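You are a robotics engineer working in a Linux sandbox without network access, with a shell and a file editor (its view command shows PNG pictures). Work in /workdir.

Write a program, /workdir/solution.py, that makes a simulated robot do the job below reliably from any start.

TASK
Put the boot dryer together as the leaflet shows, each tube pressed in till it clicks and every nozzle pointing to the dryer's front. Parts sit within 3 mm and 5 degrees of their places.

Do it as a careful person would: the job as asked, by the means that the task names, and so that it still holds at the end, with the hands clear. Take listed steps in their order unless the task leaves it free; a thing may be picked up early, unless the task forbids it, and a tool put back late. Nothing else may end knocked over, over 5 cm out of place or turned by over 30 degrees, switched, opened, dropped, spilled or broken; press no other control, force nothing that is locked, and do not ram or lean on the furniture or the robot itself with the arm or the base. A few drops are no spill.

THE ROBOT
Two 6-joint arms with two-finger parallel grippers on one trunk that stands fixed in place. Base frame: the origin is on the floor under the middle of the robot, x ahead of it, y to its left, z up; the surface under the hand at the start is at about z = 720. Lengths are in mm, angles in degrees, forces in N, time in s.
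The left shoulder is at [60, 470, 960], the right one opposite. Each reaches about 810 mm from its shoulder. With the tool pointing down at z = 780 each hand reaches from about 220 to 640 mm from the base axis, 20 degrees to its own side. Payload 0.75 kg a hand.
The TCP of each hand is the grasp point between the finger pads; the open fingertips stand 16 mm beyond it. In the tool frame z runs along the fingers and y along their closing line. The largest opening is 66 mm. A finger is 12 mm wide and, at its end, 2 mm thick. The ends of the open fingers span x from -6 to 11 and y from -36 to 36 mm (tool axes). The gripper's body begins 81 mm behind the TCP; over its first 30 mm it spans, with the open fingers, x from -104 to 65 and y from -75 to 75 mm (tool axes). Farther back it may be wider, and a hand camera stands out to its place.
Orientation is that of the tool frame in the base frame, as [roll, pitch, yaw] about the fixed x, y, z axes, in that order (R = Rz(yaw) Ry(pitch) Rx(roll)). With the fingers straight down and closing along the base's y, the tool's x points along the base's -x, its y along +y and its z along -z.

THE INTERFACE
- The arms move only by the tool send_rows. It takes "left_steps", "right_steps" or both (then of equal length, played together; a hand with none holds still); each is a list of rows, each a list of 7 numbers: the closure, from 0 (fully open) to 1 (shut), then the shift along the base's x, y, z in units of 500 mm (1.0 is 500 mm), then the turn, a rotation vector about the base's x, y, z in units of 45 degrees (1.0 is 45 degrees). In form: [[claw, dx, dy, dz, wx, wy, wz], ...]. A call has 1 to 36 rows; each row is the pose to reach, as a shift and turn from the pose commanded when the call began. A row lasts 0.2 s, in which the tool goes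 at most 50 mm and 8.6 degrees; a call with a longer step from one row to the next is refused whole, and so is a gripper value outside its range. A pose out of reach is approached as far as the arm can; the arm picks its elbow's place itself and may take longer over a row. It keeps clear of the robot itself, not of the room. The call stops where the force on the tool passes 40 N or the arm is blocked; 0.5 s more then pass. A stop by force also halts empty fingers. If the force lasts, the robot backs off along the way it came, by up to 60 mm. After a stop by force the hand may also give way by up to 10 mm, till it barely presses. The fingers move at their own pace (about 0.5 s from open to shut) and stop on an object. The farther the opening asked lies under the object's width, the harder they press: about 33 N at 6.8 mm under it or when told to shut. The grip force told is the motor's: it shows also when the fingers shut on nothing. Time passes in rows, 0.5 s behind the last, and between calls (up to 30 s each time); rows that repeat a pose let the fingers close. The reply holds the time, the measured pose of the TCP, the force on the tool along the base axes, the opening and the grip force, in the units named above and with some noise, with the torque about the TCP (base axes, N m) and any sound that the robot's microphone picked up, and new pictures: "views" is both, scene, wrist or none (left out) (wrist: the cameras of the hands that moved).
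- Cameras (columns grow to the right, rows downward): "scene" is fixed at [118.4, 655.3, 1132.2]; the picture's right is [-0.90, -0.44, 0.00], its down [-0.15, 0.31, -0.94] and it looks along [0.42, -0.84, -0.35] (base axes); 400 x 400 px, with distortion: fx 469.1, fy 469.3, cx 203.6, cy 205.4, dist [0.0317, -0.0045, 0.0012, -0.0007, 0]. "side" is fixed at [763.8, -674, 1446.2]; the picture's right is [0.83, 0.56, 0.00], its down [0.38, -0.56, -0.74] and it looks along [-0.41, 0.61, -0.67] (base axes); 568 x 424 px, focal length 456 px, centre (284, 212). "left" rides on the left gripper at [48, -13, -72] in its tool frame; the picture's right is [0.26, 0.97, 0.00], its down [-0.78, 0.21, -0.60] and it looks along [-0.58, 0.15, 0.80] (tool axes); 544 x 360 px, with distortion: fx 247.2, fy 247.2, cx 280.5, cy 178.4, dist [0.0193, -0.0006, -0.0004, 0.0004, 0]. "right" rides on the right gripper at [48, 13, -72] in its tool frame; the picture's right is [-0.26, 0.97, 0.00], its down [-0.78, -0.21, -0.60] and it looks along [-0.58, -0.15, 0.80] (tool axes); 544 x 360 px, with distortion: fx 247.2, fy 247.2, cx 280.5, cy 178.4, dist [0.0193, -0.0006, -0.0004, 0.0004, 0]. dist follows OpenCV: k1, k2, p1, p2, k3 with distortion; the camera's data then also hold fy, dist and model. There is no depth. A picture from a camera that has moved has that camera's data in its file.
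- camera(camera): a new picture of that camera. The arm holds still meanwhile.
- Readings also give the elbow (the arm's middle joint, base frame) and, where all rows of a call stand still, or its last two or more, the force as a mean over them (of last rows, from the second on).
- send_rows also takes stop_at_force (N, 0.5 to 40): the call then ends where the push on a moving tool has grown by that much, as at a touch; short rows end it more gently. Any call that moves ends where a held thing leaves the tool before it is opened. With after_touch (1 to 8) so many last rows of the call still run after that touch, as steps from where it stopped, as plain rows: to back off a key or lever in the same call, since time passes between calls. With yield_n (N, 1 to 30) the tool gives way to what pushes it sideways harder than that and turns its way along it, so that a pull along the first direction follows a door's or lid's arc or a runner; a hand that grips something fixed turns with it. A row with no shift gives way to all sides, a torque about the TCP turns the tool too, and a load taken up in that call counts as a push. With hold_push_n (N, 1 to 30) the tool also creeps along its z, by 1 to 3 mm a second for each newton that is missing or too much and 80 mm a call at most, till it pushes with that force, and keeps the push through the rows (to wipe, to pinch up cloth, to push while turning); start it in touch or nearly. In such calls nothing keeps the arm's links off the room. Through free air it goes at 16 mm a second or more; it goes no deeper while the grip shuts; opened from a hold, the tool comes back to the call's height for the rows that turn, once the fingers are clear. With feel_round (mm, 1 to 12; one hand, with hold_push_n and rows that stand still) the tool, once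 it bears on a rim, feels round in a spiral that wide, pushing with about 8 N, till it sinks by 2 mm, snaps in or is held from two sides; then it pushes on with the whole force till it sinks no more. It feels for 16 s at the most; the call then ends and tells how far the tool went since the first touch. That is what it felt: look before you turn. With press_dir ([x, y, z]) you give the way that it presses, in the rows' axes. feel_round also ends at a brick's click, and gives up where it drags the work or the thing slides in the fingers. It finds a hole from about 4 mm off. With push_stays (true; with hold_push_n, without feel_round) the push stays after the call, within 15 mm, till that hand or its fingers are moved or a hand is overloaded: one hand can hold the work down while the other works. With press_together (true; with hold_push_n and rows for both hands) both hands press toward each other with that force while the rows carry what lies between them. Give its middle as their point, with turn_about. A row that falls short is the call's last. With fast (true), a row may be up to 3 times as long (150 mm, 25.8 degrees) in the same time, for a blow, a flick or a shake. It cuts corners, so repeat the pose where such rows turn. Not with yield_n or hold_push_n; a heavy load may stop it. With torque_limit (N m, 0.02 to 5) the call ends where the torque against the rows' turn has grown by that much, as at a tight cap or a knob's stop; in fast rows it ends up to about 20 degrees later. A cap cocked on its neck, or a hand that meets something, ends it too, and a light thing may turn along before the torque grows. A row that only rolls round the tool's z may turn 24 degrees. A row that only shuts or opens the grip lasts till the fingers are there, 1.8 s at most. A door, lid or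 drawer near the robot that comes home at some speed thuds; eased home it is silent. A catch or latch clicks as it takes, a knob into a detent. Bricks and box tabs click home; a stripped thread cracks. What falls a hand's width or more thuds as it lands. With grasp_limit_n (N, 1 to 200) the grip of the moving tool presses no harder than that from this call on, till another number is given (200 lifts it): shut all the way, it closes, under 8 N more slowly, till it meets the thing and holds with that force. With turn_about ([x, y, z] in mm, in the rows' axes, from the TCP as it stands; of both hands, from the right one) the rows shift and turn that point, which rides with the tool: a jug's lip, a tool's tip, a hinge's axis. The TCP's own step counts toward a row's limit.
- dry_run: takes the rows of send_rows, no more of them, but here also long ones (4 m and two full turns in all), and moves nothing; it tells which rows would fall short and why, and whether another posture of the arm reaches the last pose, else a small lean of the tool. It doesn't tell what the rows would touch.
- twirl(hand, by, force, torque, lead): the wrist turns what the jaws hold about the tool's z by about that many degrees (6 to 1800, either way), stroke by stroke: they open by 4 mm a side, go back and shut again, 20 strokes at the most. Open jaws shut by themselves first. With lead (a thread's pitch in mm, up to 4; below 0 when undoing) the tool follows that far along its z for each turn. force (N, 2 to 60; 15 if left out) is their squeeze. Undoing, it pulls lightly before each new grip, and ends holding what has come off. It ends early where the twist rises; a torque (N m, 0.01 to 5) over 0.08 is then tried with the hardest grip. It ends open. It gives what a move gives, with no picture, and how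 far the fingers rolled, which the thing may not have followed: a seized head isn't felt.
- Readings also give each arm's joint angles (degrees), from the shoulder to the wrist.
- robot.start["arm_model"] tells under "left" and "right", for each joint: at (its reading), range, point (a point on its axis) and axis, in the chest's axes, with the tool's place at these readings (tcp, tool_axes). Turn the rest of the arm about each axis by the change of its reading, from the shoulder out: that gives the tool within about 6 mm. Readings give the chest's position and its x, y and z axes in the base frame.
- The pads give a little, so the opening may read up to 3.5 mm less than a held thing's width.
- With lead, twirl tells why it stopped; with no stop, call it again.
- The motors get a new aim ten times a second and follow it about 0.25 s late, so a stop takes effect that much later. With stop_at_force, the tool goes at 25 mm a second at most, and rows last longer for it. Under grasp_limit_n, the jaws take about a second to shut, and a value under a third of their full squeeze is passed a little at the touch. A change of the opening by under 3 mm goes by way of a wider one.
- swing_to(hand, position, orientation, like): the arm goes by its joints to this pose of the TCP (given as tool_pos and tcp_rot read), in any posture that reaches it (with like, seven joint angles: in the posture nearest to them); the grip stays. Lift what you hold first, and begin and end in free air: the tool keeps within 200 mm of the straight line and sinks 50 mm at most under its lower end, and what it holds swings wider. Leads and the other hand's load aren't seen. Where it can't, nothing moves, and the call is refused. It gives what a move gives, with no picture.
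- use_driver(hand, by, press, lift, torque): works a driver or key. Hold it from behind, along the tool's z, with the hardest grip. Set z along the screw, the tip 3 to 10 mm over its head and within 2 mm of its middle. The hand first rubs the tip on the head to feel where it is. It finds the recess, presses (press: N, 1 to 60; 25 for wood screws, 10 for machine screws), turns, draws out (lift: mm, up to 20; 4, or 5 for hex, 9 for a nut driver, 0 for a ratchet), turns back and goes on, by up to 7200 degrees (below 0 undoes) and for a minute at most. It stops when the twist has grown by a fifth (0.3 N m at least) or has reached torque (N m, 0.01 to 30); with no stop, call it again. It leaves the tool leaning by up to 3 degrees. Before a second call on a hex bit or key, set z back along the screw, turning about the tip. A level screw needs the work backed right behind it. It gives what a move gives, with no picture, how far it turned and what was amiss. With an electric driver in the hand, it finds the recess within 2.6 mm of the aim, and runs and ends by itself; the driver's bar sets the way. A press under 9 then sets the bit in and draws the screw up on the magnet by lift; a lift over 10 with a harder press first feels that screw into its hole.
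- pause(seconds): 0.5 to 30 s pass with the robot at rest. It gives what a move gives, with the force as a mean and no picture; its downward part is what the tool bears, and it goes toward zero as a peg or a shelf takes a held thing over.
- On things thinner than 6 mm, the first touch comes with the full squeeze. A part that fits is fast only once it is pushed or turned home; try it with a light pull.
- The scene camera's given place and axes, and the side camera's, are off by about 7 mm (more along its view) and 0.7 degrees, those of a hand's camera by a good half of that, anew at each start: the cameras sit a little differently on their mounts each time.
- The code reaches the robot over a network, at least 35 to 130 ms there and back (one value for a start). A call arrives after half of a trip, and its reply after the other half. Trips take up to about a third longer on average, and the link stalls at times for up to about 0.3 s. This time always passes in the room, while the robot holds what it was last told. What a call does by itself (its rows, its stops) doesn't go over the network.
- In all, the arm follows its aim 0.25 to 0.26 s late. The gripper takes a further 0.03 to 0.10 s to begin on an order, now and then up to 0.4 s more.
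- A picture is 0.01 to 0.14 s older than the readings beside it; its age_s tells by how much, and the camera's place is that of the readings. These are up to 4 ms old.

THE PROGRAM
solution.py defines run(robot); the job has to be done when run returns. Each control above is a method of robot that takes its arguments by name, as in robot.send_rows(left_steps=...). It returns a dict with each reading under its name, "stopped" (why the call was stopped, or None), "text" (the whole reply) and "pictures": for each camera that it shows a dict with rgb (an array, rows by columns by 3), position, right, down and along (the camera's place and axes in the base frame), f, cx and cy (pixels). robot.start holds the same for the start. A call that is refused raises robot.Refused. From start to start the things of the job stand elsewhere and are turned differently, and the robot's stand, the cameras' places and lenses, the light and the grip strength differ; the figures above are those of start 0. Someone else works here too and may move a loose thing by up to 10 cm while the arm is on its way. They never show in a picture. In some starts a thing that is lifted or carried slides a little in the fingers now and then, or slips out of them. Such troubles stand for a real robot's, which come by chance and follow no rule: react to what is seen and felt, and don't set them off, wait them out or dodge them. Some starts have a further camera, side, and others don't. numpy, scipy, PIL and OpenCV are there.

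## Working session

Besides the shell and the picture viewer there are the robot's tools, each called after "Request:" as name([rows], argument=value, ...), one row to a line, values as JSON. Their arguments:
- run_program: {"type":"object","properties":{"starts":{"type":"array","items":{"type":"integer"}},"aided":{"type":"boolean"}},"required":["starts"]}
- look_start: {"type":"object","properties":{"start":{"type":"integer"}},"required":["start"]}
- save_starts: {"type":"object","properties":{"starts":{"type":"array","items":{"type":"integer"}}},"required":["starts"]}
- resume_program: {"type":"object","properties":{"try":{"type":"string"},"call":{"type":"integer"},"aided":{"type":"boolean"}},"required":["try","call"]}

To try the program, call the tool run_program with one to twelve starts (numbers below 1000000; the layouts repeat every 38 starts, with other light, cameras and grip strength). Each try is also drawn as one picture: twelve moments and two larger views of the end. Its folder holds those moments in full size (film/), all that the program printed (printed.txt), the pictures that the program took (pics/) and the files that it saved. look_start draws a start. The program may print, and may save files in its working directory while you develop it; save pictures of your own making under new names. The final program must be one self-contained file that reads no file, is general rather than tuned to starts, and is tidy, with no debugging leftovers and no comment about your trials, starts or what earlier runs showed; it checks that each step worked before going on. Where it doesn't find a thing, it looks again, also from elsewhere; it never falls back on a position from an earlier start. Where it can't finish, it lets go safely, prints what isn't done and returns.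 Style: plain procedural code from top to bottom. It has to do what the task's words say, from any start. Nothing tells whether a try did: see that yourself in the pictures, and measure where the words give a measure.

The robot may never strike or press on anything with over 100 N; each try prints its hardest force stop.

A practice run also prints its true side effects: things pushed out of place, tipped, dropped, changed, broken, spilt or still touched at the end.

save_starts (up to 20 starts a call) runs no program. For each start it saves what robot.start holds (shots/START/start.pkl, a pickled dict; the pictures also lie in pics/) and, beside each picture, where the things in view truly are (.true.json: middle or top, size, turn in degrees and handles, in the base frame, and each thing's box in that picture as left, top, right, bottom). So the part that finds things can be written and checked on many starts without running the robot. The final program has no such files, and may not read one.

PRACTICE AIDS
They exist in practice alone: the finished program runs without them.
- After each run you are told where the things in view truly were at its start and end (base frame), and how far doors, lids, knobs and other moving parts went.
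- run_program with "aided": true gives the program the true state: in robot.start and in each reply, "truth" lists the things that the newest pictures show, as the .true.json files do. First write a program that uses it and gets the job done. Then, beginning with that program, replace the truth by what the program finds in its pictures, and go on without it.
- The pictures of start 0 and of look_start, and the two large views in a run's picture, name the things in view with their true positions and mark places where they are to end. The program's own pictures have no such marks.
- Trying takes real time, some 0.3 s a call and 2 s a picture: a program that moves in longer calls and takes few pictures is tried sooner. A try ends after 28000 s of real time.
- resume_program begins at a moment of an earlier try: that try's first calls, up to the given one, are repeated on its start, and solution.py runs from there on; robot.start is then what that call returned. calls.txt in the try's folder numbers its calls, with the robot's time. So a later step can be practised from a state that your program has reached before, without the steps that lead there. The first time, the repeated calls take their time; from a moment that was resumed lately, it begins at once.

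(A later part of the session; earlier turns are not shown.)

```bash
cd /workdir; wc -l src/*.py; cat src/a_geometry.py src/b_arms.py
```

```text
  215 src/a_geometry.py
  109 src/b_arms.py
  341 src/c_vision.py
   81 src/d_room.py
  139 src/e_motion.py
  168 src/f_plan.py
  255 src/g_find.py
  375 src/h_job.py
 1683 total
"""Puts the boot dryer together in the leaflet's order.

All planning is done in the work board's frame: the origin lies on the mat under the middle of the
dryer's base, x points to the dryer's back, y to the robot's left, z up. Units: mm, degrees, N.
"""
import cv2
import numpy as np
from numpy.linalg import inv, norm
from scipy.linalg import block_diag
from scipy.spatial.transform import Rotation

# ---------------------------------------------------------------- poses

UP = np.array([0.0, 0.0, 1.0])


def unit(v):
    return v / np.maximum(norm(v, axis=-1, keepdims=True), 1e-9)


def turn(vector):
    return Rotation.from_rotvec(vector, degrees=True).as_matrix()


def turn_vector(matrix):
    return Rotation.from_matrix(matrix).as_rotvec(degrees=True)


def about(axis, angle):
    cross, angle = np.cross(np.eye(3), axis), np.radians(angle)[..., None, None]
    return np.eye(3) + np.sin(angle) * cross + (1 - np.cos(angle)) * cross @ cross


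def about_y(angle):
    return about((0, 1, 0), angle)


def about_z(angle):
    return about(UP, angle)


def frame(rotation=np.eye(3), at=(0, 0, 0)):
    pose = np.zeros(np.broadcast_shapes(rotation.shape[:-2], np.shape(at)[:-1]) + (4, 4))
    pose[..., :3, :3], pose[..., :3, 3], pose[..., 3, 3] = rotation, at, 1
    return pose


def place(pose, points):
    return np.asarray(points) @ pose[..., :3, :3].swapaxes(-1, -2) + (pose[:, None, :3, 3] if pose.ndim > 2 else pose[:3, 3])


def twist(six):
    """The pose for a shift (three numbers) and a turn vector (three more)."""
    return frame(turn(six[3:]), six[:3])


def untwist(pose):
    return np.r_[pose[:3, 3], turn_vector(pose[:3, :3])]


def difference(goal, start):
    """Shift and turn, along the outer axes, that lead from one pose to another."""
    return np.r_[goal[:3, 3] - start[:3, 3], turn_vector(goal[:3, :3] @ start[:3, :3].T)]


def moved(pose, six):
    return frame(turn(six[3:]) @ pose[:3, :3], pose[:3, 3] + six[:3])


def shifted(pose, by):
    return frame(pose[..., :3, :3], pose[..., :3, 3] + by)


def backed(tool, by):
    return tool @ frame(at=(0, 0, -by))


def heading(vector):
    return np.degrees(np.arctan2(vector[..., 1], vector[..., 0]))


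def wrapped(angle):
    return (angle + 180) % 360 - 180


def lean(pose):
    return np.degrees(np.arccos(np.clip(pose[..., 2, 2], -1, 1)))


def spread(*sigmas):
    return np.diag(np.array(sigmas, float) ** 2)


def grid(*axes):
    return np.stack(np.meshgrid(*axes, indexing="ij"), -1).reshape(-1, len(axes))


# ---------------------------------------------------------------- shapes of the things

RADIUS = 18.5                   # of the tubes and of the nozzles' collars
SPIGOT = 17.0                   # length of the narrow end that goes into a socket or a tube
FOOT = [(14, 0), (14.8, 0.8), (14.8, SPIGOT), (RADIUS, SPIGOT)]     # that end's radii and heights
TUBE_LENGTH = {"long": 157.0, "short": 92.0}
NOZZLE_BEND = {"orange": (0.85, 54.7, 10.3, 0.6, 0.79),     # stem, bend's radius, lip, how it flattens and widens
               "teal": (5.55, 35.85, 5.6, 0.75, 0.92)}
BASE_HALF, BASE_TOP, SOCKET_TOP = (84.8, 124.7), 57.1, 74.9
SOCKETS = {"long": [(42, -75), (42, 75)], "short": [(-40, -45), (-40, 45)]}
MAT_MIDDLE, MAT_HALF, MAT_OVER_TABLE = (-30, 0), (155.6, 385.6), 11.5
HOLDERS, HOLDER_HALF, HOLDER_TOP = [(55, -215), (55, -320), (-60, -215), (-60, -320)], 25, 18.5
PEGS = [(x, -y) for x, y in HOLDERS]
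ROUND = np.array([about_z(a)[:, 0] for a in range(0, 360, 12)])


def loft(rings):
    """A surface through rings of points: corners, four-sided faces, and edges with their two faces."""
    rings = np.array(rings, float)
    points = rings.reshape(-1, 3)
    i = np.arange(len(points)).reshape(rings.shape[:2])
    j, f = np.roll(i, -1, 1), i[:-1]
    faces = np.stack([i[:-1], j[:-1], j[1:], i[1:]], -1).reshape(-1, 4)
    edges = np.vstack([np.stack([i[:-1], i[1:], f, np.roll(f, 1, 1)], -1).reshape(-1, 4),
                       np.stack([i[1:-1], j[1:-1], f[:-1], f[1:]], -1).reshape(-1, 4)])
    corner = points[faces]
    normals = unit(np.cross(corner[:, 2] - corner[:, 0], corner[:, 3] - corner[:, 1]))
    sharp = (normals[edges[:, 2]] * normals[edges[:, 3]]).sum(1) < 0.8
    return dict(points=points, faces=faces, edges=edges, normals=normals, sharp=sharp)


def join(meshes):
    p = np.cumsum([0] + [len(m["points"]) for m in meshes])
    f = np.cumsum([0] + [len(m["faces"]) for m in meshes])
    whole = {key: np.concatenate([m[key] for m in meshes]) for key in ("points", "normals", "sharp")}
    whole["faces"] = np.vstack([m["faces"] + a for m, a in zip(meshes, p)])
    whole["edges"] = np.vstack([m["edges"] + [a, a, b, b] for m, a, b in zip(meshes, p, f)])
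    return whole


def circles(profile, middle=(0, 0)):
    return [ROUND * max(r, 0.01) + [*middle, z] for r, z in profile]


def oblong(a, b, z):
    return np.array([[a, b, z], [-a, b, z], [-a, -b, z], [a, -b, z]])


def block(half, low, high, middle):
    rings = [oblong(0.01, 0.01, low), oblong(*half, low), oblong(*half, high), oblong(0.01, 0.01, high)]
    return loft(np.array(rings) + [*middle, 0])


def base_mesh():
    r = 7.1
    arcs = np.array([[about_z(a + b)[:, 0] for b in np.linspace(0, 90, 5)] for a in (0, 90, 180, 270)])
    profile = [(r, 5.5)] + [(max(r * np.cos(a), 0.01), BASE_TOP - r + r * np.sin(a)) for a in np.linspace(0, np.pi / 2, 5)]
    rings = [(oblong(BASE_HALF[0] - r, BASE_HALF[1] - r, z)[:, None] + arcs * out).reshape(-1, 3) for out, z in profile]
    rings.append(rings[-1] * [1e-4, 1e-4, 1])
    collar = [(23.2, BASE_TOP), (22.9, BASE_TOP), (21, BASE_TOP + 4), (21, SOCKET_TOP), (16.4, SOCKET_TOP),
              (15.3, SOCKET_TOP - 1.2), (15.3, BASE_TOP)]
    return join([loft(rings)] + [loft(circles(collar, at)) for pair in SOCKETS.values() for at in pair])


def tube_mesh(length):
    return loft(circles([(12, SPIGOT), (12, 0), *FOOT, (RADIUS, length), (16.6, length), (16, length - 0.4),
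                         (15.35, length - 1.1), (15.35, SPIGOT), (12, SPIGOT)]))


def round_sections(profile):
    """Cross sections, each as its middle and its two half axes, for pairs of radius and height."""
    return [[(0, 0, z), (r, 0, 0), (0, r, 0)] for r, z in profile]


def tube_sections(length):
    return np.array(round_sections([(14.8, 3)] + [(RADIUS, z) for z in np.linspace(SPIGOT, length, int(length / 13))]))


def nozzle_sections(stem, radius, lip, flatten, widen):
    """The cross sections of a nozzle that stands on its spigot and points along -x."""
    sections = round_sections([(14.8, 3), (RADIUS, 23)])
    sweep = np.radians(75.1)
    length = stem + radius * sweep + lip
    for s in np.r_[0, stem + radius * sweep * np.linspace(0, 1, 9), length]:
        angle = np.clip((s - stem) / radius, 0, sweep)
        across, _, along = about_y(-np.degrees(angle)).T
        middle = radius * across + [-radius, 0, 31.1 + min(s, stem)] + max(0, s - stem - radius * sweep) * along
        sections.append([middle, (17.3 - 9.1 * (s / length) ** flatten) * across, (0, 17.3 + 3.85 * (s / length) ** widen, 0)])
    return np.array(sections)


def ring(section, scale=1.0):
    return section[0] + scale * ROUND[:, :2] @ section[1:]


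def nozzle_mesh(sections):
    step = 0.05 * unit(np.cross(*sections[-1, 1:]))
    mouth = [ring(sections[-1], 0.8), ring(sections[-1], 0.8) + step, ring(sections[-1], 0.001) + step]
    return join([loft(circles([(0, 0), *FOOT, (RADIUS, 31), (0, 31)])), loft([ring(section) for section in sections[2:]] + mouth)])


def finger_rings(opening, back):
    """Both fingers in the tool's frame, from their tips back to z = back."""
    tip = np.array([(7.8, 0, 16), (-1.9, 0, 16), (-1.9, 2, 16), (7.8, 2, 16)])
    knee = np.array([(19, 4, -40), (-21.6, 5.3, -40), (-21.6, 26.3, -40), (19, 26.3, -40)])
    rings = np.array([tip.mean(0) + (tip - tip.mean(0)) * 1e-3, tip, tip + (knee - tip) * (16 - back) / 56])
    rings = rings + [0, opening / 2, 0]
    return rings, (rings * [1, -1, 1])[:, ::-1]


SECTIONS = {kind: tube_sections(length) for kind, length in TUBE_LENGTH.items()}
SECTIONS.update({kind: nozzle_sections(*bend) for kind, bend in NOZZLE_BEND.items()})
MESH = {kind: tube_mesh(length) for kind, length in TUBE_LENGTH.items()}
MESH.update({kind: nozzle_mesh(SECTIONS[kind]) for kind in NOZZLE_BEND})
MESH["base"] = base_mesh()
MESH["board"] = join([block(MAT_HALF, -0.1, 0, MAT_MIDDLE)]
                     + [block((HOLDER_HALF, HOLDER_HALF), 0, HOLDER_TOP, at) for at in HOLDERS])


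# ---------------------------------------------------------------- what is known while the job goes on

SIDE = {"left": -1, "right": 1}
NOW = {}        # the robot, its latest reply, where it stands by the board, the pictures that still hold
ARMS = {}       # for each hand: its calibration, the friction in its joints, what it holds
THINGS = []     # board, base and parts: kind, pose, how uncertain that is, state (loose, held, fast on the base, lost)
SEATS = []      # the eight places on the dryer in the leaflet's order, each with the part that is fitted there

# ---------------------------------------------------------------- the arms' geometry

UPPER_ARM, FOREARM, HAND, ELBOW_OFFSET = 305.9, 300.0, 200.0, 11.31
JOINT_LOW = np.array([-170, -70, 20, -169, 8, -170])        # the wrist keeps off its straight posture
JOINT_HIGH = np.array([170, 67, 160, 169, 121, 170])
ARM_DOUBT = spread(0.8, 0.8, 0.8, 2.5, 2.5, 2.5, 20, 20, 4, 0.3, 0.3, 1.5, 0.7, 0.7, 0.7, 0.25, 0.25, 0.25)


def other_hand(hand):
    return "left" if hand == "right" else "right"


def shoulder(hand):
    return np.array([60.0, -470.0 * SIDE[hand], 960.0])


def chain(hand, q):
    """The frames of shoulder, forearm, wrist and tool in the robot's frame, at these joint angles."""
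    s, q = SIDE[hand], np.moveaxis(q, -1, 0)
    swivel = frame(about_z(s * q[0]), shoulder(hand))
    forearm = swivel @ frame(about_y(q[1] + ELBOW_OFFSET)) @ frame(about_y(q[2] - ELBOW_OFFSET), UPPER_ARM * UP)
    wrist = forearm @ frame(about_z(s * q[3]), FOREARM * UP)
    return swivel, forearm, wrist, wrist @ frame(about_y(q[4])) @ frame(about_z(s * q[5]), HAND * UP)


def jacobian(hand, q):
    swivel, forearm, wrist, tool = (pose[:3] for pose in chain(hand, q))
    s = SIDE[hand]
    axes = np.array([s * UP, swivel[:, 1], swivel[:, 1], s * wrist[:, 2], wrist[:, 1], s * tool[:, 2]])
    places = np.array([swivel, swivel, forearm, wrist, wrist, wrist])[..., 3]
    return np.vstack([np.radians(np.cross(axes, tool[:, 3] - places)).T, axes.T])


def dead_band(hand, q):
    """How far friction lets each joint trail its aim; at the shoulder that grows with the reach."""
    reach = norm(chain(hand, q)[3][:2, 3] - shoulder(hand)[:2])
    return np.array([0.11, 0.27 + reach / 1250, 0.2, 0.04, 0.08, 0.0])


def posture(hand, tool):
    """The joint angles for a tool pose in the robot's frame; beyond its reach the elbow is straight."""
    s = SIDE[hand]
    wrist = tool[..., :3, 3] - HAND * tool[..., :3, 2] - shoulder(hand)
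    far = norm(wrist, axis=-1)
    slope, upper, lower = np.degrees(np.arccos(np.clip(
        [wrist[..., 2] / far, (UPPER_ARM ** 2 + far ** 2 - FOREARM ** 2) / (2 * UPPER_ARM * far),
         (FOREARM ** 2 + far ** 2 - UPPER_ARM ** 2) / (2 * FOREARM * far)], -1, 1)))
    m = about_y(-slope - lower) @ about_z(-heading(wrist)) @ tool[..., :3, :3]
    return np.stack([s * heading(wrist), slope - upper - ELBOW_OFFSET, lower + upper + ELBOW_OFFSET,
                     s * heading(m[..., 2]), lean(m), s * heading(m[..., 2, :2] * [-1, 1])], -1)


def joint_room(q):
    """How many degrees the joint nearest to a limit has left."""
    return np.minimum(q - JOINT_LOW, JOINT_HIGH - q).min(-1)


def note(reply):
    """Keeps the robot's latest readings and counts the clicks that it has heard."""
    NOW["reply"] = {**NOW["reply"], **reply}
    NOW["clicks"] += "snap" in reply["text"]
    return reply


def read_tool(hand):
    rotation = Rotation.from_euler("xyz", NOW["reply"][hand + "_tcp_rot"], degrees=True).as_matrix()
    return frame(rotation, NOW["reply"][hand + "_tool_pos"])


def read_joints(hand):
    return posture(hand, read_tool(hand))


def read_opening(hand):
    return NOW["reply"][hand + "_grip_width"]


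def arm_foot(hand):
    """The robot's frame over the board, as this arm's calibration has it."""
    return NOW["stand"] @ frame(at=shoulder(hand)) @ twist(ARMS[hand]["error"][6:12]) @ frame(at=-shoulder(hand))


def true_tool(hand, q=None):
    """Where the tool truly is over the board, at these joint readings or at the present ones.

    The calibration has 18 numbers: the joints' offsets, a twist of the shoulder, a twist of the tool.
    """
    error = ARMS[hand]["error"]
    return arm_foot(hand) @ chain(hand, (read_joints(hand) if q is None else q) + error[:6])[3] @ twist(error[12:])


def true_posture(hand, tool):
    """The joint readings at which the tool truly has this pose over the board."""
    error = ARMS[hand]["error"]
    return posture(hand, inv(arm_foot(hand)) @ tool @ inv(twist(error[12:]))) - error[:6]


def set_up_arm(hand):
    ARMS[hand] = dict(error=np.zeros(18), doubt=ARM_DOUBT, looks=0, slack=np.zeros(6), claw=0.0, holds=None,
                      mount=inv(camera_pose(NOW["reply"]["pictures"][hand])) @ read_tool(hand))
```

```bash
cd /workdir; cat src/c_vision.py
```

```text
# ---------------------------------------------------------------- pictures and the edges in them

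NEAR, FAR = 40, 5000        # the depths between which the models match what a camera shows
EDGE_SHIFT = 1.4            # in log brightness an edge lies toward its dark side, by this many pixels times its slope


def camera_pose(picture):
    axes = np.array([picture["right"], picture["down"], picture["along"]]).T
    return frame(Rotation.from_matrix(axes).as_matrix(), picture["position"])


def make_view(picture):
    """The picture without distortion, how far each pixel sees, and the slopes of its log brightness and colour."""
    lens = np.array([[picture["f"], 0, picture["cx"]], [0, picture.get("fy", picture["f"]), picture["cy"]], [0, 0, 1]])
    rows, columns = picture["rgb"].shape[:2]
    u, v = cv2.initUndistortRectifyMap(lens, np.array(picture.get("dist", np.zeros(5)), float), None, lens,
                                       (columns, rows), cv2.CV_32FC1)
    rgb = cv2.remap(np.ascontiguousarray(picture["rgb"]), u, v, cv2.INTER_CUBIC, borderMode=cv2.BORDER_REPLICATE)
    level = cv2.GaussianBlur(np.log(rgb.astype(np.float32) + 20), (0, 0), 0.7)
    mixed = cv2.transform(level, np.sqrt(3) * (np.eye(3) - 2 / 9))
    outside = (u < 3) | (v < 3) | (u > columns - 4) | (v > rows - 4)
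    return dict(rgb=rgb, lens=lens, level=level, sight=np.where(outside, 0, FAR).astype(np.float32),
                slopes=[cv2.Scharr(mixed, -1, 1, 0) / 32, cv2.Scharr(mixed, -1, 0, 1) / 32], maps={})


def project(view, points):
    return points[..., :2] / np.maximum(points[..., 2:], 1) * np.diag(view["lens"])[:2] + view["lens"][:2, 2]


def pixel_index(view, pixels):
    rows, columns = view["sight"].shape
    return np.clip(pixels[..., 1] + 0.5, 0, rows - 1).astype(int), np.clip(pixels[..., 0] + 0.5, 0, columns - 1).astype(int)


def mask_fingers(view, hand):
    """Cuts the sight of a hand's camera short where its fingers are, slice by slice."""
    depth = np.full_like(view["sight"], FAR)
    rings = np.array([finger_rings(read_opening(hand), back) for back in range(16, -69, -4)])[:, :, -1]
    for corners in place(ARMS[hand]["mount"], np.concatenate([rings[:-1], rings[1:]], 2).reshape(-1, 8, 3)):
        cv2.fillConvexPoly(depth, cv2.convexHull(project(view, corners).round().astype(np.int32)), corners[:, 2].min())
    view["sight"] = np.minimum(view["sight"], cv2.erode(depth, np.ones((9, 9))))


def outline(view, mesh, pose, gap=3.0):
    """Points every few pixels along a mesh's silhouette and creases; pose is in the camera's frame."""
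    points, normals, edges = place(pose, mesh["points"]), mesh["normals"] @ pose[:3, :3].T, mesh["edges"]
    facing = (normals * points[mesh["faces"]].mean(1)).sum(1) < 0
    one, other = facing[edges[:, 2]], facing[edges[:, 3]]
    k = np.flatnonzero((one != other) | (mesh["sharp"] & (one | other)))
    length = norm(np.cross(unit(points[edges[k, 0]]), unit(points[edges[k, 1]])), axis=1) * view["lens"][0, 0]
    count = np.diff(np.floor(np.r_[0, np.cumsum(length / gap)])).astype(int)
    share = (np.arange(count.sum()) - np.repeat(np.cumsum(count) - count, count) + 0.5) / np.repeat(count, count)
    k = np.repeat(k, count)
    a, b = points[edges[k, 0]], points[edges[k, 1]]
    at, out = a + (b - a) * share[:, None], unit(normals[edges[k, 2]] + normals[edges[k, 3]])
    along = np.where(mesh["sharp"][k, None], b - a, np.cross(out, at))
    across = np.cross(at, along)
    across *= np.sign((across * out).sum(1))[:, None]
    return dict(at=at, along=unit(along), out=out, across=unit(across[:, :2]), rim=(one != other)[k])


def subset(line, keep):
    return {key: values[keep] for key, values in line.items()}


def in_sight(view, points):
    return (points[..., 2] > NEAR) & (points[..., 2] < view["sight"][pixel_index(view, project(view, points))])


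def hidden_by(points, mesh, pose):
    """Which of the points (camera frame) lie behind a face of the mesh."""
    corners, normals = place(pose, mesh["points"]), mesh["normals"] @ pose[:3, :3].T
    faces = corners[mesh["faces"]]
    offsets = (normals * faces.mean(1)).sum(1)
    faces, normals, offsets = faces[offsets < 0], normals[offsets < 0], offsets[offsets < 0]
    towards = unit(corners.mean(0))
    cone = (unit(corners) @ towards).min()
    near = np.flatnonzero(unit(points) @ towards > (cone - 1e-3 if cone > 0 else -1))
    rays = unit(points[near]).astype(np.float32)
    through = np.ones((len(near), len(faces)), bool)
    for side in range(4):
        through &= rays @ np.cross(faces[:, side - 1], faces[:, side]).T.astype(np.float32) <= 0
    ray, face = np.nonzero(through)
    depth = offsets[face] / np.minimum((rays[ray] * normals[face]).sum(1), -1e-6)
    hidden = np.zeros(len(points), bool)
    hidden[near[ray[depth < norm(points[near[ray]], axis=1) - 1.5]]] = True
    return hidden


def in_picture(view, kind, pose):
    """Whether any of a thing, with this pose in the camera's frame, may lie within the picture's bounds."""
    points = place(pose, MESH[kind]["points"]) @ view["lens"].T
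    bounds = np.array(view["sight"].shape[::-1]) * points[:, 2:]
    return (points[:, :2] > 0).any(0).all() and (points[:, :2] < bounds).any(0).all() and points[:, 2].max() > NEAR


def seen_outlines(view, shapes, others=()):
    """The parts of the outlines of shapes, (kind, pose in the camera's frame), that nothing hides."""
    lines = [outline(view, MESH[kind], pose) for kind, pose in shapes]
    lines = [subset(line, in_sight(view, line["at"])) for line in lines]
    points = np.vstack([line["at"] + 0.4 * line["out"] for line in lines])
    hidden = np.zeros(len(points), bool)
    for kind, pose in [*shapes, *others]:
        if in_picture(view, kind, pose):
            hidden |= hidden_by(points, MESH[kind], pose)
    parts = np.split(hidden, np.cumsum([len(line["at"]) for line in lines])[:-1])
    return [subset(line, ~part) for line, part in zip(lines, parts)]


def slope_products(slope_u, slope_v):
    return [np.einsum("...k,...k", a, b) for a, b in ((slope_u, slope_u), (slope_u, slope_v), (slope_v, slope_v))]


def edge_strength(products, u, v):
    """How clearly an edge runs square to the direction (u, v)."""
    uu, uv, vv = products
    square = u * u * uu + 2 * u * v * uv + v * v * vv
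    return np.maximum(np.sqrt(np.abs(square)) - 1.5 * np.sqrt(np.abs(uu + vv - square)), 0)


def match_edges(view, line, reach):
    """For each outline point: how many pixels farther out the likeliest edge lies, and how likely it is."""
    if not len(line["at"]):
        return np.zeros(0), np.zeros(0)
    steps = np.arange(-np.ceil(2.5 * max(reach, 1)), np.ceil(2.5 * max(reach, 1)) + 0.1, 0.5)
    pixels = (project(view, line["at"])[:, None] + line["across"][:, None] * steps[:, None]).astype(np.float32)
    slopes = [cv2.remap(slope, pixels, None, cv2.INTER_LINEAR) for slope in view["slopes"]]
    strength = edge_strength(slope_products(*slopes), *line["across"].T[..., None])
    before, here, after = strength[:, :-2], strength[:, 1:-1], strength[:, 2:]
    peak = (here >= before) & (here > after) & (line["at"][:, 2:] < view["sight"][pixel_index(view, pixels[:, 1:-1])])
    offset = np.where(peak, steps[1:-1] + 0.25 * (before - after) / np.minimum(before - 2 * here + after, -1e-9), 0)
    weight = peak * here ** 2 / (here ** 2 + 0.02 ** 2) * np.exp(-0.5 * (offset / reach) ** 2)
    best = np.arange(len(weight)), weight.argmax(1)
    brighter = sum(slope[:, 1:-1][best].mean(1) * across for slope, across in zip(slopes, line["across"].T))
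    return offset[best] + EDGE_SHIFT * brighter, weight[best]


def edge_maps(view, blur):
    """For eight directions, how near a pixel is to such an edge, less the clutter round it."""
    if blur not in view["maps"]:
        maps, products, free = [], slope_products(*view["slopes"]), view["sight"] == FAR
        for angle in np.arange(8) * 22.5:
            strength = edge_strength(products, *about_z(angle)[:2, 0].tolist()) * free
            near = cv2.dilate(strength ** 2 / (strength ** 2 + 0.03 ** 2), np.ones((2 * blur - 1, 2 * blur - 1)))
            clutter = cv2.blur(cv2.blur(near, (14 * blur + 1,) * 2), (14 * blur + 1,) * 2)
            maps.append((cv2.GaussianBlur(near, (0, 0), blur) - clutter) * free)
        view["maps"][blur] = np.array(maps)
    return view["maps"][blur]


def edge_scores(view, points, along, blur):
    """How well each of many guesses at an outline (guesses, points, 3; camera frame) lies on edges."""
    (x, y, z), (dx, dy, dz) = (np.moveaxis(vectors.astype(np.float32), -1, 0) for vectors in (points, along))
    direction = np.rint(np.arctan2(z * dx - x * dz, y * dz - z * dy) * (8 / np.pi)).astype(int) & 7
    return (edge_maps(view, blur)[(direction, *pixel_index(view, project(view, points)))] * (z > NEAR)).sum(-1)


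def pixel_motion(view, line, pose):
    """How far each outline point moves outward in the picture with a twist of pose in its own frame."""
    at, across = line["at"], line["across"]
    gain = np.c_[across, -(across * at[:, :2]).sum(1) / at[:, 2]] * view["lens"][0, 0] / at[:, 2:]
    return np.c_[gain @ pose[:3, :3], np.radians(np.cross(at - pose[:3, 3], gain)) @ pose[:3, :3]]


def likeliest_twist(view, line, pose, doubt):
    """Of many twists of pose drawn from its uncertainty, the one that lays the outline best on edges.

    Each round draws more narrowly round the best twists of the round before.
    """
    if len(line["at"]) < 10:
        return np.zeros(6)
    line, random = subset(line, slice(None, None, len(line["at"]) // 200 + 1)), np.random.default_rng(0)
    rounds = [(5000, 1.2, 5), (2500, 0.3, 3), (2500, 0.15, 2)] if blur_in_pixels(view, line, pose, doubt) > 8 else [(2500, 1.2, 2)]
    best = np.zeros((1, 6))
    for count, width, blur in rounds:
        draws = best[np.arange(count) % len(best)] + width * random.normal(size=(count, 6)) * np.linspace(0, 1.5, count)[:, None] ** 0.4
        twists = draws @ np.linalg.cholesky(doubt).T
        turns = (pose[:3, :3] @ turn(twists[:, 3:]) @ pose[:3, :3].T).transpose(0, 2, 1)
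        points = (line["at"] - pose[:3, 3]) @ turns + place(pose, twists[:, :3])[:, None]
        best = draws[np.argsort(0.3 * (draws ** 2).sum(1) - edge_scores(view, points, line["along"] @ turns, blur))[:20]]
    return np.linalg.cholesky(doubt) @ best[0]


def blur_in_pixels(view, line, pose, doubt):
    motion = pixel_motion(view, line, pose)
    return np.sqrt(((motion @ doubt) * motion).sum(1).mean()) if len(motion) else 0.0


def gather(lines):
    return {key: np.concatenate([line[key] for line in lines]) for key in lines[0]}


# ---------------------------------------------------------------- fitting the models to a picture

EDGE_WEIGHT = 0.3       # what one matched edge point tells, in 1 / pixel ** 2
FAIR_MATCH = 0.42       # the share of a thing's outline that lies on edges if the thing is really there
POSE_NOISE = spread(0.4, 0.4, 0.4, 0.12, 0.12, 0.12)        # what the calibration can't explain
DRIFT = spread(0.12, 0.12, 0.06, 0.03, 0.03, 0.06)          # how far a thing may shift between two pictures


def calibrate_mount(hand, view):
    """Finds where the camera sits on the hand from the edges of the open fingers."""
    mesh = join([loft(rings) for rings in finger_rings(read_opening(hand), -40)])
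    given = ARMS[hand]["mount"]

    def silhouette(pose):
        line = outline(view, mesh, pose)
        return subset(line, line["rim"] & in_sight(view, line["at"]))

    line = silhouette(given)
    shifts = grid(np.arange(-8, 8.1), np.arange(-8, 8.1), np.arange(-16, 16.1, 1.5))
    pixels, grey = project(view, line["at"] + shifts[:, None]), view["level"].mean(2)
    inside, outside = (grey[pixel_index(view, pixels + step * line["across"])] for step in (-2.5, 2.5))
    mount = shifted(given, shifts[np.clip(outside - inside, -0.5, 0.5).sum(1).argmax()])
    prior = inv(spread(4, 4, 4, 0.3, 0.3, 0.3))
    for reach in (4, 3, 2, 1.5, 1, 1):
        line = silhouette(mount)
        offset, weight = match_edges(view, line, reach)
        motion, off = pixel_motion(view, line, mount), untwist(inv(given) @ mount)
        weighted = motion.T * weight * EDGE_WEIGHT
        mount = mount @ twist(np.linalg.solve(weighted @ motion + prior, weighted @ offset - prior @ off))
    return mount, weight.mean()


def calibration_gain(hand):
    """How the tool's pose, in its own frame, changes with each number of the calibration."""
    error, tool = ARMS[hand]["error"], true_tool(hand)
    columns = []
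    for k in range(len(error)):
        error[k] += 0.01
        columns.append(untwist(inv(tool) @ true_tool(hand)) / 0.01)
        error[k] -= 0.01
    return np.array(columns).T


def fit_view(view, tool, tool_doubt, things):
    """Fits the tool's pose and the things' poses to the picture together, each held by its uncertainty.

    Returns the twists found (the tool's first) and their covariance. For the tool and for each thing it
    also returns how well the outlines that move with it match, and how many points of them are in sight.
    """
    mount = view["mount"]
    doubts = [tool_doubt] + [thing["doubt"] for thing in things]
    moves = np.array([[thing is not view["holds"] for thing in things]]
                     + [[other is thing or (thing["kind"] == "base" and other["state"] == "fast") for other in things]
                        for thing in things])
    twists = np.zeros((len(doubts), 6))

    def lay_out():
        poses = [mount]
        for thing, six in zip(things, twists[1:]):
            pose = mount @ thing["grip"] if thing is view["holds"] else mount @ inv(tool @ twist(twists[0])) @ thing["pose"]
            poses.append((poses[2] @ inv(things[1]["pose"]) @ thing["pose"] if thing["state"] == "fast" else pose) @ twist(six))
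        lines = seen_outlines(view, [(thing["kind"], pose) for thing, pose in zip(things, poses[1:])])
        return poses, gather(lines), np.repeat(moves, [len(line["at"]) for line in lines], axis=1)

    poses, line, moved_by = lay_out()
    blurs = np.array([blur_in_pixels(view, subset(line, own), pose, doubt) for own, pose, doubt in zip(moved_by, poses, doubts)])
    steady = subset(line, moved_by[0] & ~moved_by[1:][blurs[1:] > 4].any(0))
    for k in np.flatnonzero(blurs > 3):
        found = likeliest_twist(view, subset(line, moved_by[k]) if k else steady, poses[k], doubts[k])
        twists[k] = found if k else untwist(inv(twist(found)))
        poses, line, moved_by = lay_out()
    prior = block_diag(*inv(doubts))
    for reach in (5, 4, 3, 2.5, 2, 1.5, 1.2, 1)[0 if blurs.max() > 3 else 3:]:
        poses, line, moved_by = lay_out()
        offset, weight = match_edges(view, line, reach)
        motion = np.hstack([pixel_motion(view, line, pose) * own[:, None] for pose, own in zip(poses, moved_by)])
        motion[:, :6] *= -1
        weighted = motion.T * weight * EDGE_WEIGHT
        known = prior + weighted @ motion
        twists += np.linalg.solve(known, weighted @ offset - prior @ twists.ravel()).reshape(-1, 6)
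    return twists, inv(known), moved_by @ weight / np.maximum(moved_by.sum(1), 1), moved_by.sum(1)


def hand_view(hand, picture):
    view = make_view(picture)
    mask_fingers(view, hand)
    view.update(hand=hand, mount=ARMS[hand]["mount"], holds=ARMS[hand]["holds"])
    return view


def known_things(hand=None):
    """The things whose places are known, with what this hand holds."""
    states = ["loose"] + ["fast"] * (THINGS[1]["state"] != "lost")
    return [thing for thing in THINGS if thing["state"] in states or (hand and thing is ARMS[hand]["holds"])]


def set_pose(thing, pose):
    """Gives a thing a new pose; the base takes along what is fast on it."""
    for part in THINGS:
        if thing["kind"] == "base" and part["state"] == "fast":
            part["pose"] = pose @ inv(thing["pose"]) @ part["pose"]
    thing["pose"] = pose


def learn_from(view):
    """Improves the hand's calibration and the poses of the things in sight, and notes how they match."""
    hand = view["hand"]
    arm, gain, things = ARMS[hand], calibration_gain(hand), known_things(hand)
    tool, tool_doubt = true_tool(hand), gain @ arm["doubt"] @ gain.T + POSE_NOISE
    twists, doubt, matches, counts = fit_view(view, tool, tool_doubt, things)
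    view["sure"] = matches[0] > FAIR_MATCH or not counts[0]
    view["tool"] = tool @ twist(twists[0] * view["sure"])
    view["camera"] = view["mount"] @ inv(view["tool"])
    if view["sure"]:
        kalman = arm["doubt"] @ gain.T @ inv(tool_doubt)
        arm["error"] = arm["error"] + kalman @ twists[0]
        arm["looks"] += 1
        arm["doubt"] = arm["doubt"] - kalman @ (tool_doubt - doubt[:6, :6]) @ kalman.T + ARM_DOUBT * 0.2 ** arm["looks"]
    for k, thing in enumerate(things, 1):
        thing["match"], thing["count"] = matches[k], counts[k]
        if thing["kind"] != "board" and matches[k] > FAIR_MATCH:
            thing["doubt"] = doubt[6 * k:6 * k + 6, 6 * k:6 * k + 6] + DRIFT
            if thing is arm["holds"]:
                thing["grip"] = thing["grip"] @ twist(twists[k])
            else:
                set_pose(thing, thing["pose"] @ twist(twists[k]))
    return view


def look(hand):
    """Takes a picture with the hand's camera and learns from it; the first ones, far off the guess, are fitted twice."""
    view = learn_from(hand_view(hand, note(NOW["robot"].camera(camera=hand))["pictures"][hand]))
    return learn_from(view) if ARMS[hand]["looks"] < 4 else view


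def proof(thing):
    """A thing's match in the last picture, taken for less where little of it was in sight."""
    return thing["match"] * thing["count"] / (thing["count"] + 20)


def refit(view, thing, **guess):
    """Fits a thing to the picture anew from another guess, and keeps that fit if it is good and matches better."""
    least, before = max(proof(thing) + 0.04, FAIR_MATCH), [(state, dict(state)) for state in (view, ARMS[view["hand"]], *THINGS)]
    thing.update(guess)
    learn_from(view)
    if proof(thing) < least:
        for state, kept in before:
            state.update(kept)
```

```bash
cd /workdir; cat src/d_room.py src/e_motion.py
```

```text
# ---------------------------------------------------------------- keeping clear of things

TIGHT, ROOMY = 8, 22        # a narrow gap between the hand and a thing, and a comfortable one


def post(low, high, radius, middle=(0, 0), half=(0, 0)):
    """An upright solid, as its pose, half sizes and radius: a box whose sides are swollen by the radius."""
    return frame(at=(*middle, (low + high) / 2)), np.array([*half, (high - low) / 2]), radius


def horn_solid(one, other):
    along, thick = other[0] - one[0], norm(one[1])
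    axes = np.array([np.cross((0, 1, 0), unit(along)), (0, 1, 0), unit(along)]).T
    return frame(axes, one[0] + along / 2), np.array([0, other[2, 1] - thick, norm(along) / 2 + 2]), thick


SOLIDS = {kind: [post(0, length, RADIUS)] for kind, length in TUBE_LENGTH.items()}
SOLIDS.update({kind: [post(0, 32, RADIUS)] + [horn_solid(*SECTIONS[kind][[a, b]]) for a, b in ((2, 6), (6, 9), (9, 12))]
               for kind in NOZZLE_BEND})
SOLIDS["base"] = [post(0, BASE_TOP, 7, half=np.subtract(BASE_HALF, 7))]
SOLIDS["base"] += [post(0, SOCKET_TOP, 21, at) for pair in SOCKETS.values() for at in pair]
SOLIDS["board"] = [post(-200, -MAT_OVER_TABLE, 0, half=(900, 1200)), post(-200, 0, 0, MAT_MIDDLE, MAT_HALF)]
SOLIDS["board"] += [post(-20, HOLDER_TOP, 0, at, (HOLDER_HALF, HOLDER_HALF)) for at in HOLDERS]
SOLIDS["board"] += [post(-20, 20, 11, at) for at in PEGS]
LEAFLET = frame(about_y(36), (128, 0, 0)) @ frame(at=(50, 0, 160)), np.array([50, 330, 162]), 0
PALM = np.array([[(-32, 30), (-76, 76), (-105, -80)],       # in the tool's frame: the fingers' rail,
                 [(-22, 22), (45, 74), (-74, -73)], [(-22, 22), (-74, -45), (-74, -73)],        # its two ends,
                 [(42, 66), (-24, 24), (-94, -71)],         # the camera
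                 [(-118, -30), (-24, 24), (-140, -93)]])    # and the bracket opposite
PALM_BALLS = np.vstack([grid(*[np.linspace(a, b, (b - a + 63) // 32 - (b - a < 2)) for a, b in box], [0]) for box in PALM])
ROBOT = [post(773, 833, 0, half=(175, 615))] + [post(833, 1000, 95, shoulder(hand)[:2]) for hand in SIDE]


def solids_of(thing):
    return [(thing["pose"] @ pose, half, radius) for pose, half, radius in SOLIDS[thing["kind"]]]


def room_solids(without=None):
    solids = [LEAFLET] + [(NOW["stand"] @ pose, half, radius) for pose, half, radius in ROBOT]
    standing = THINGS[:2] + [part for part in THINGS[2:] if part["state"] in ("loose", "fast") and part is not without]
    return solids + [solid for thing in standing for solid in solids_of(thing)]


def solid_gap(points, half, radius):
    """The distance of points, in a solid's frame, from that solid; below zero inside it."""
    x, y, z = np.moveaxis(np.abs(points) - half, -1, 0)
    side = np.sqrt(np.maximum(x, 0) ** 2 + np.maximum(y, 0) ** 2) + np.minimum(np.maximum(x, y), 0) - radius
    return np.sqrt(np.maximum(side, 0) ** 2 + np.maximum(z, 0) ** 2) + np.minimum(np.maximum(side, z), 0)


def gaps(poses, balls, solids, enough=40.0):
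    """For each pose of a body made of balls (x, y, z, radius), its least gap to the solids."""
    middle = balls[:, :3].mean(0, keepdims=True)
    size = (norm(balls[:, :3] - middle, axis=1) + balls[:, 3]).max()
    least = np.full(len(poses), enough)
    for pose, half, radius in solids:
        inside = inv(pose) @ poses
        near = solid_gap(place(inside, middle)[:, 0], half, radius) - size < least
        least[near] = np.minimum(least[near], (solid_gap(place(inside[near], balls[:, :3]), half, radius) - balls[:, 3]).min(1))
    return least


def finger_balls(opening):
    """The fingers' edges; their tips may come nearer to things than the rest of the hand."""
    corners = np.vstack([rings[-1] for back in (16, 5, -8, -24, -40, -56) for rings in finger_rings(opening, back)])
    return np.c_[corners, np.interp(corners[:, 2], (-40, 0), (-3, -TIGHT))]


def part_balls(kind, pose=np.eye(4), above=0):
    sections = SECTIONS[kind][SECTIONS[kind][:, 0, 2] > above]
    return np.c_[place(pose, sections[:, 0]), sections[:, 2, 1]]


def clearance(hand, q, solids, opening=66, load=None):
    """For each set of joint readings, the least gap of the arm and its load to the solids and to itself."""
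    forearm, tool = arm_foot(hand) @ chain(hand, q + ARMS[hand]["error"][:6])[1], true_tool(hand, q)
    balls = [PALM_BALLS, finger_balls(opening)] + ([part_balls(load["kind"], load["grip"])] if load else [])
    return np.min([gaps(tool, np.vstack(balls + [grid([0], [0], (-135, -165, -200), [40])]), solids),
                   gaps(forearm, grid([0], [0], np.linspace(0, 270, 9), [40]), solids),
                   gaps(inv(forearm) @ tool, np.vstack(balls), [post(0, FOREARM - 30, 25)])], axis=0)

# ---------------------------------------------------------------- moving

PARKED = np.array([0.0, -35, 110, 0, 90, 0])
LIFTS = np.array([(0, -up, fold * up, 0, 0, 0) for up in (0, 6, 12, 20, 30, 45) for fold in (0, 0.5, 1) if up or not fold])
HIGH = 230          # a hand at this height passes over all loose parts, wherever they stand


def send(hand, rows, **options):
    rows = [[ARMS[hand]["claw"], *(row[:3] / 500).tolist(), *(row[3:] / 45).tolist()] for row in rows]
    return note(NOW["robot"].send_rows(**{hand + "_steps": rows}, **options))


def set_claw(hand, claw):
    ARMS[hand]["claw"] = float(claw)
    send(hand, [np.zeros(6)] * 3)


def shortened(rows):
    """The rows, with any step that a row may not take cut down to what it may."""
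    done = [np.zeros(6)]
    for row in rows:
        step = row - done[-1]
        done.append(done[-1] + step / max(1, norm(step[:3]) / 48, norm(step[3:]) / 8.2))
    return done[1:]


def follow(hand, corners, pace=1.0):
    """Leads the joints through these readings, aiming each ahead by the band in which friction holds it.

    Returns whether the arm went all the way.
    """
    arm, path = ARMS[hand], []
    for a, b in zip([read_joints(hand), *corners], corners):
        probes = chain(hand, np.linspace(a, b, 5))[3]
        steps = 4 * np.array([difference(*pair) for pair in zip(probes[1:], probes)])
        size = max(norm(steps[:, :3], axis=1).max() / 30, norm(steps[:, 3:], axis=1).max() / 6, np.abs(b - a).max() / 9)
        path += list(np.linspace(a, b, int(size / pace) + 2)[1:])
    for first in range(0, len(path), 34):
        start, slack, rows = read_tool(hand), arm["slack"], []
        q = begun = read_joints(hand)
        behind = jacobian(hand, q) @ slack
        for step in path[first:first + 34]:
            band = dead_band(hand, step)
            slack = np.clip(slack + 10 * (step - q), -band, band)
            q = step
            rows.append(difference(chain(hand, q)[3], start) + jacobian(hand, q) @ slack - behind)
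        reply = send(hand, shortened(rows + rows[-1:]))
        stuck = np.abs(read_joints(hand) - begun) < 0.1
        arm["slack"] = np.clip(slack + stuck * (q - read_joints(hand)), -band, band)
        if reply["stopped"]:
            return False
    return True


def go_straight(hand, goal, pace=1.0):
    """Leads the tool along a straight line; returns False where the arm can't do that or is stopped."""
    start = true_tool(hand)
    way = difference(goal, start)
    shares = np.linspace(0, 1, int(max(norm(way[:3]) / 12, norm(way[3:]) / 4)) + 2)
    path = true_posture(hand, np.array([moved(start, way * share) for share in shares]))
    if joint_room(path).min() < min(joint_room(path[0]), 0) - 3 or np.abs(np.diff(path, axis=0)).max() > 50:
        return False
    return follow(hand, path[1:], pace)


def settle(hand, goal, within):
    """Goes straight to a pose of the tool and corrects till it is there; returns whether it came near."""
    for _ in range(4):
        off = difference(goal, true_tool(hand))
        if max(norm(off[:3]), norm(off[3:])) < within:
            break
        if not go_straight(hand, goal, 0.6):
            return False
    return norm(difference(goal, true_tool(hand))[:3]) < within + 4


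def way_cost(hand, a, b, solids, least):
    """The length of the joints' straight way from a to b, the more the nearer it passes to things."""
    length = (np.abs(b - a) * (1, 1, 0.8, 0.3, 0.45, 0.2)).max()
    gap = clearance(hand, np.linspace(a, b, int(length / 1.2) + 2), solids, read_opening(hand), ARMS[hand]["holds"])
    return np.inf if gap.min() < least else length * (1 + 30 * ((1 - gap / 40) ** 3).mean())


def way_over(hand, start, end, solids, least):
    """Two sets of joint readings that lead up, across and down from the start to the end, or None."""
    low_way = ARMS[hand]["holds"] or norm(difference(true_tool(hand, end), true_tool(hand, start))[:3]) < 60
    choices = []
    for q in (start, end):
        vias = [via for via in q + LIFTS if joint_room(via) >= min(0, joint_room(q))]
        choices.append([(way_cost(hand, q, via, solids, least) + (0 if low_way else max(HIGH - true_tool(hand, via)[2, 3], 0)), via)
                        for via in vias])
    best, way = np.inf, None
    for cost, a, b in sorted(((up + down, a, b) for up, a in choices[0] for down, b in choices[1]), key=lambda pair: pair[0]):
        if cost + abs(b[0] - a[0]) < best:
            cost += way_cost(hand, a, b, solids, least)
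            if cost < best:
                best, way = cost, [a, b]
    return way


def roomier(hand, q, solids, least):
    """Of the postures near these joint readings and in straight reach of them, the one with most room round it."""
    tries = q + np.random.default_rng(0).normal(size=(200, 6)) * (4, 4, 6, 6, 6, 6)
    room = clearance(hand, tries, solids, read_opening(hand), ARMS[hand]["holds"]) + true_tool(hand, tries)[:, 2, 3] / 20
    return next((via for via in tries[np.argsort(-room)]
                 if joint_room(via) > 0 and np.isfinite(way_cost(hand, q, via, solids, least))), q)


def clear_way(hand, end):
    """Joint readings that lead to over the end without touching anything, and those that lead down to it; or None."""
    heads, tails, solids = [read_joints(hand)], [end], room_solids()
    least = min(TIGHT, clearance(hand, np.array(heads + tails), solids, read_opening(hand), ARMS[hand]["holds"]).min() - 2)
    for _ in range(5):
        way = way_over(hand, heads[-1], tails[-1], solids, least)
        if way:
            return heads[1:] + way, tails[::-1]
        for corners in (heads, tails):
            corners.append(roomier(hand, corners[-1], solids, least))
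    return None


def park(hand):
    if np.abs(read_joints(hand) - PARKED).max() < 5:
        return True
    way = clear_way(hand, PARKED)
    return way is not None and follow(hand, way[0] + way[1])


def travel(hand, goal):
    """Parks the other arm and brings the tool round everything to a pose; returns whether it got there."""
    end = true_posture(hand, goal)
    way = clear_way(hand, end) if joint_room(end) > -1 else None
    if way is None or not park(other_hand(hand)) or not follow(hand, way[0]):
        return False
    if np.abs(way[0][-1] - end).max() > 1:
        look(hand)
    end = true_posture(hand, goal)
    return joint_room(end) > -3 and follow(hand, way[1][:-1] + [end])
```

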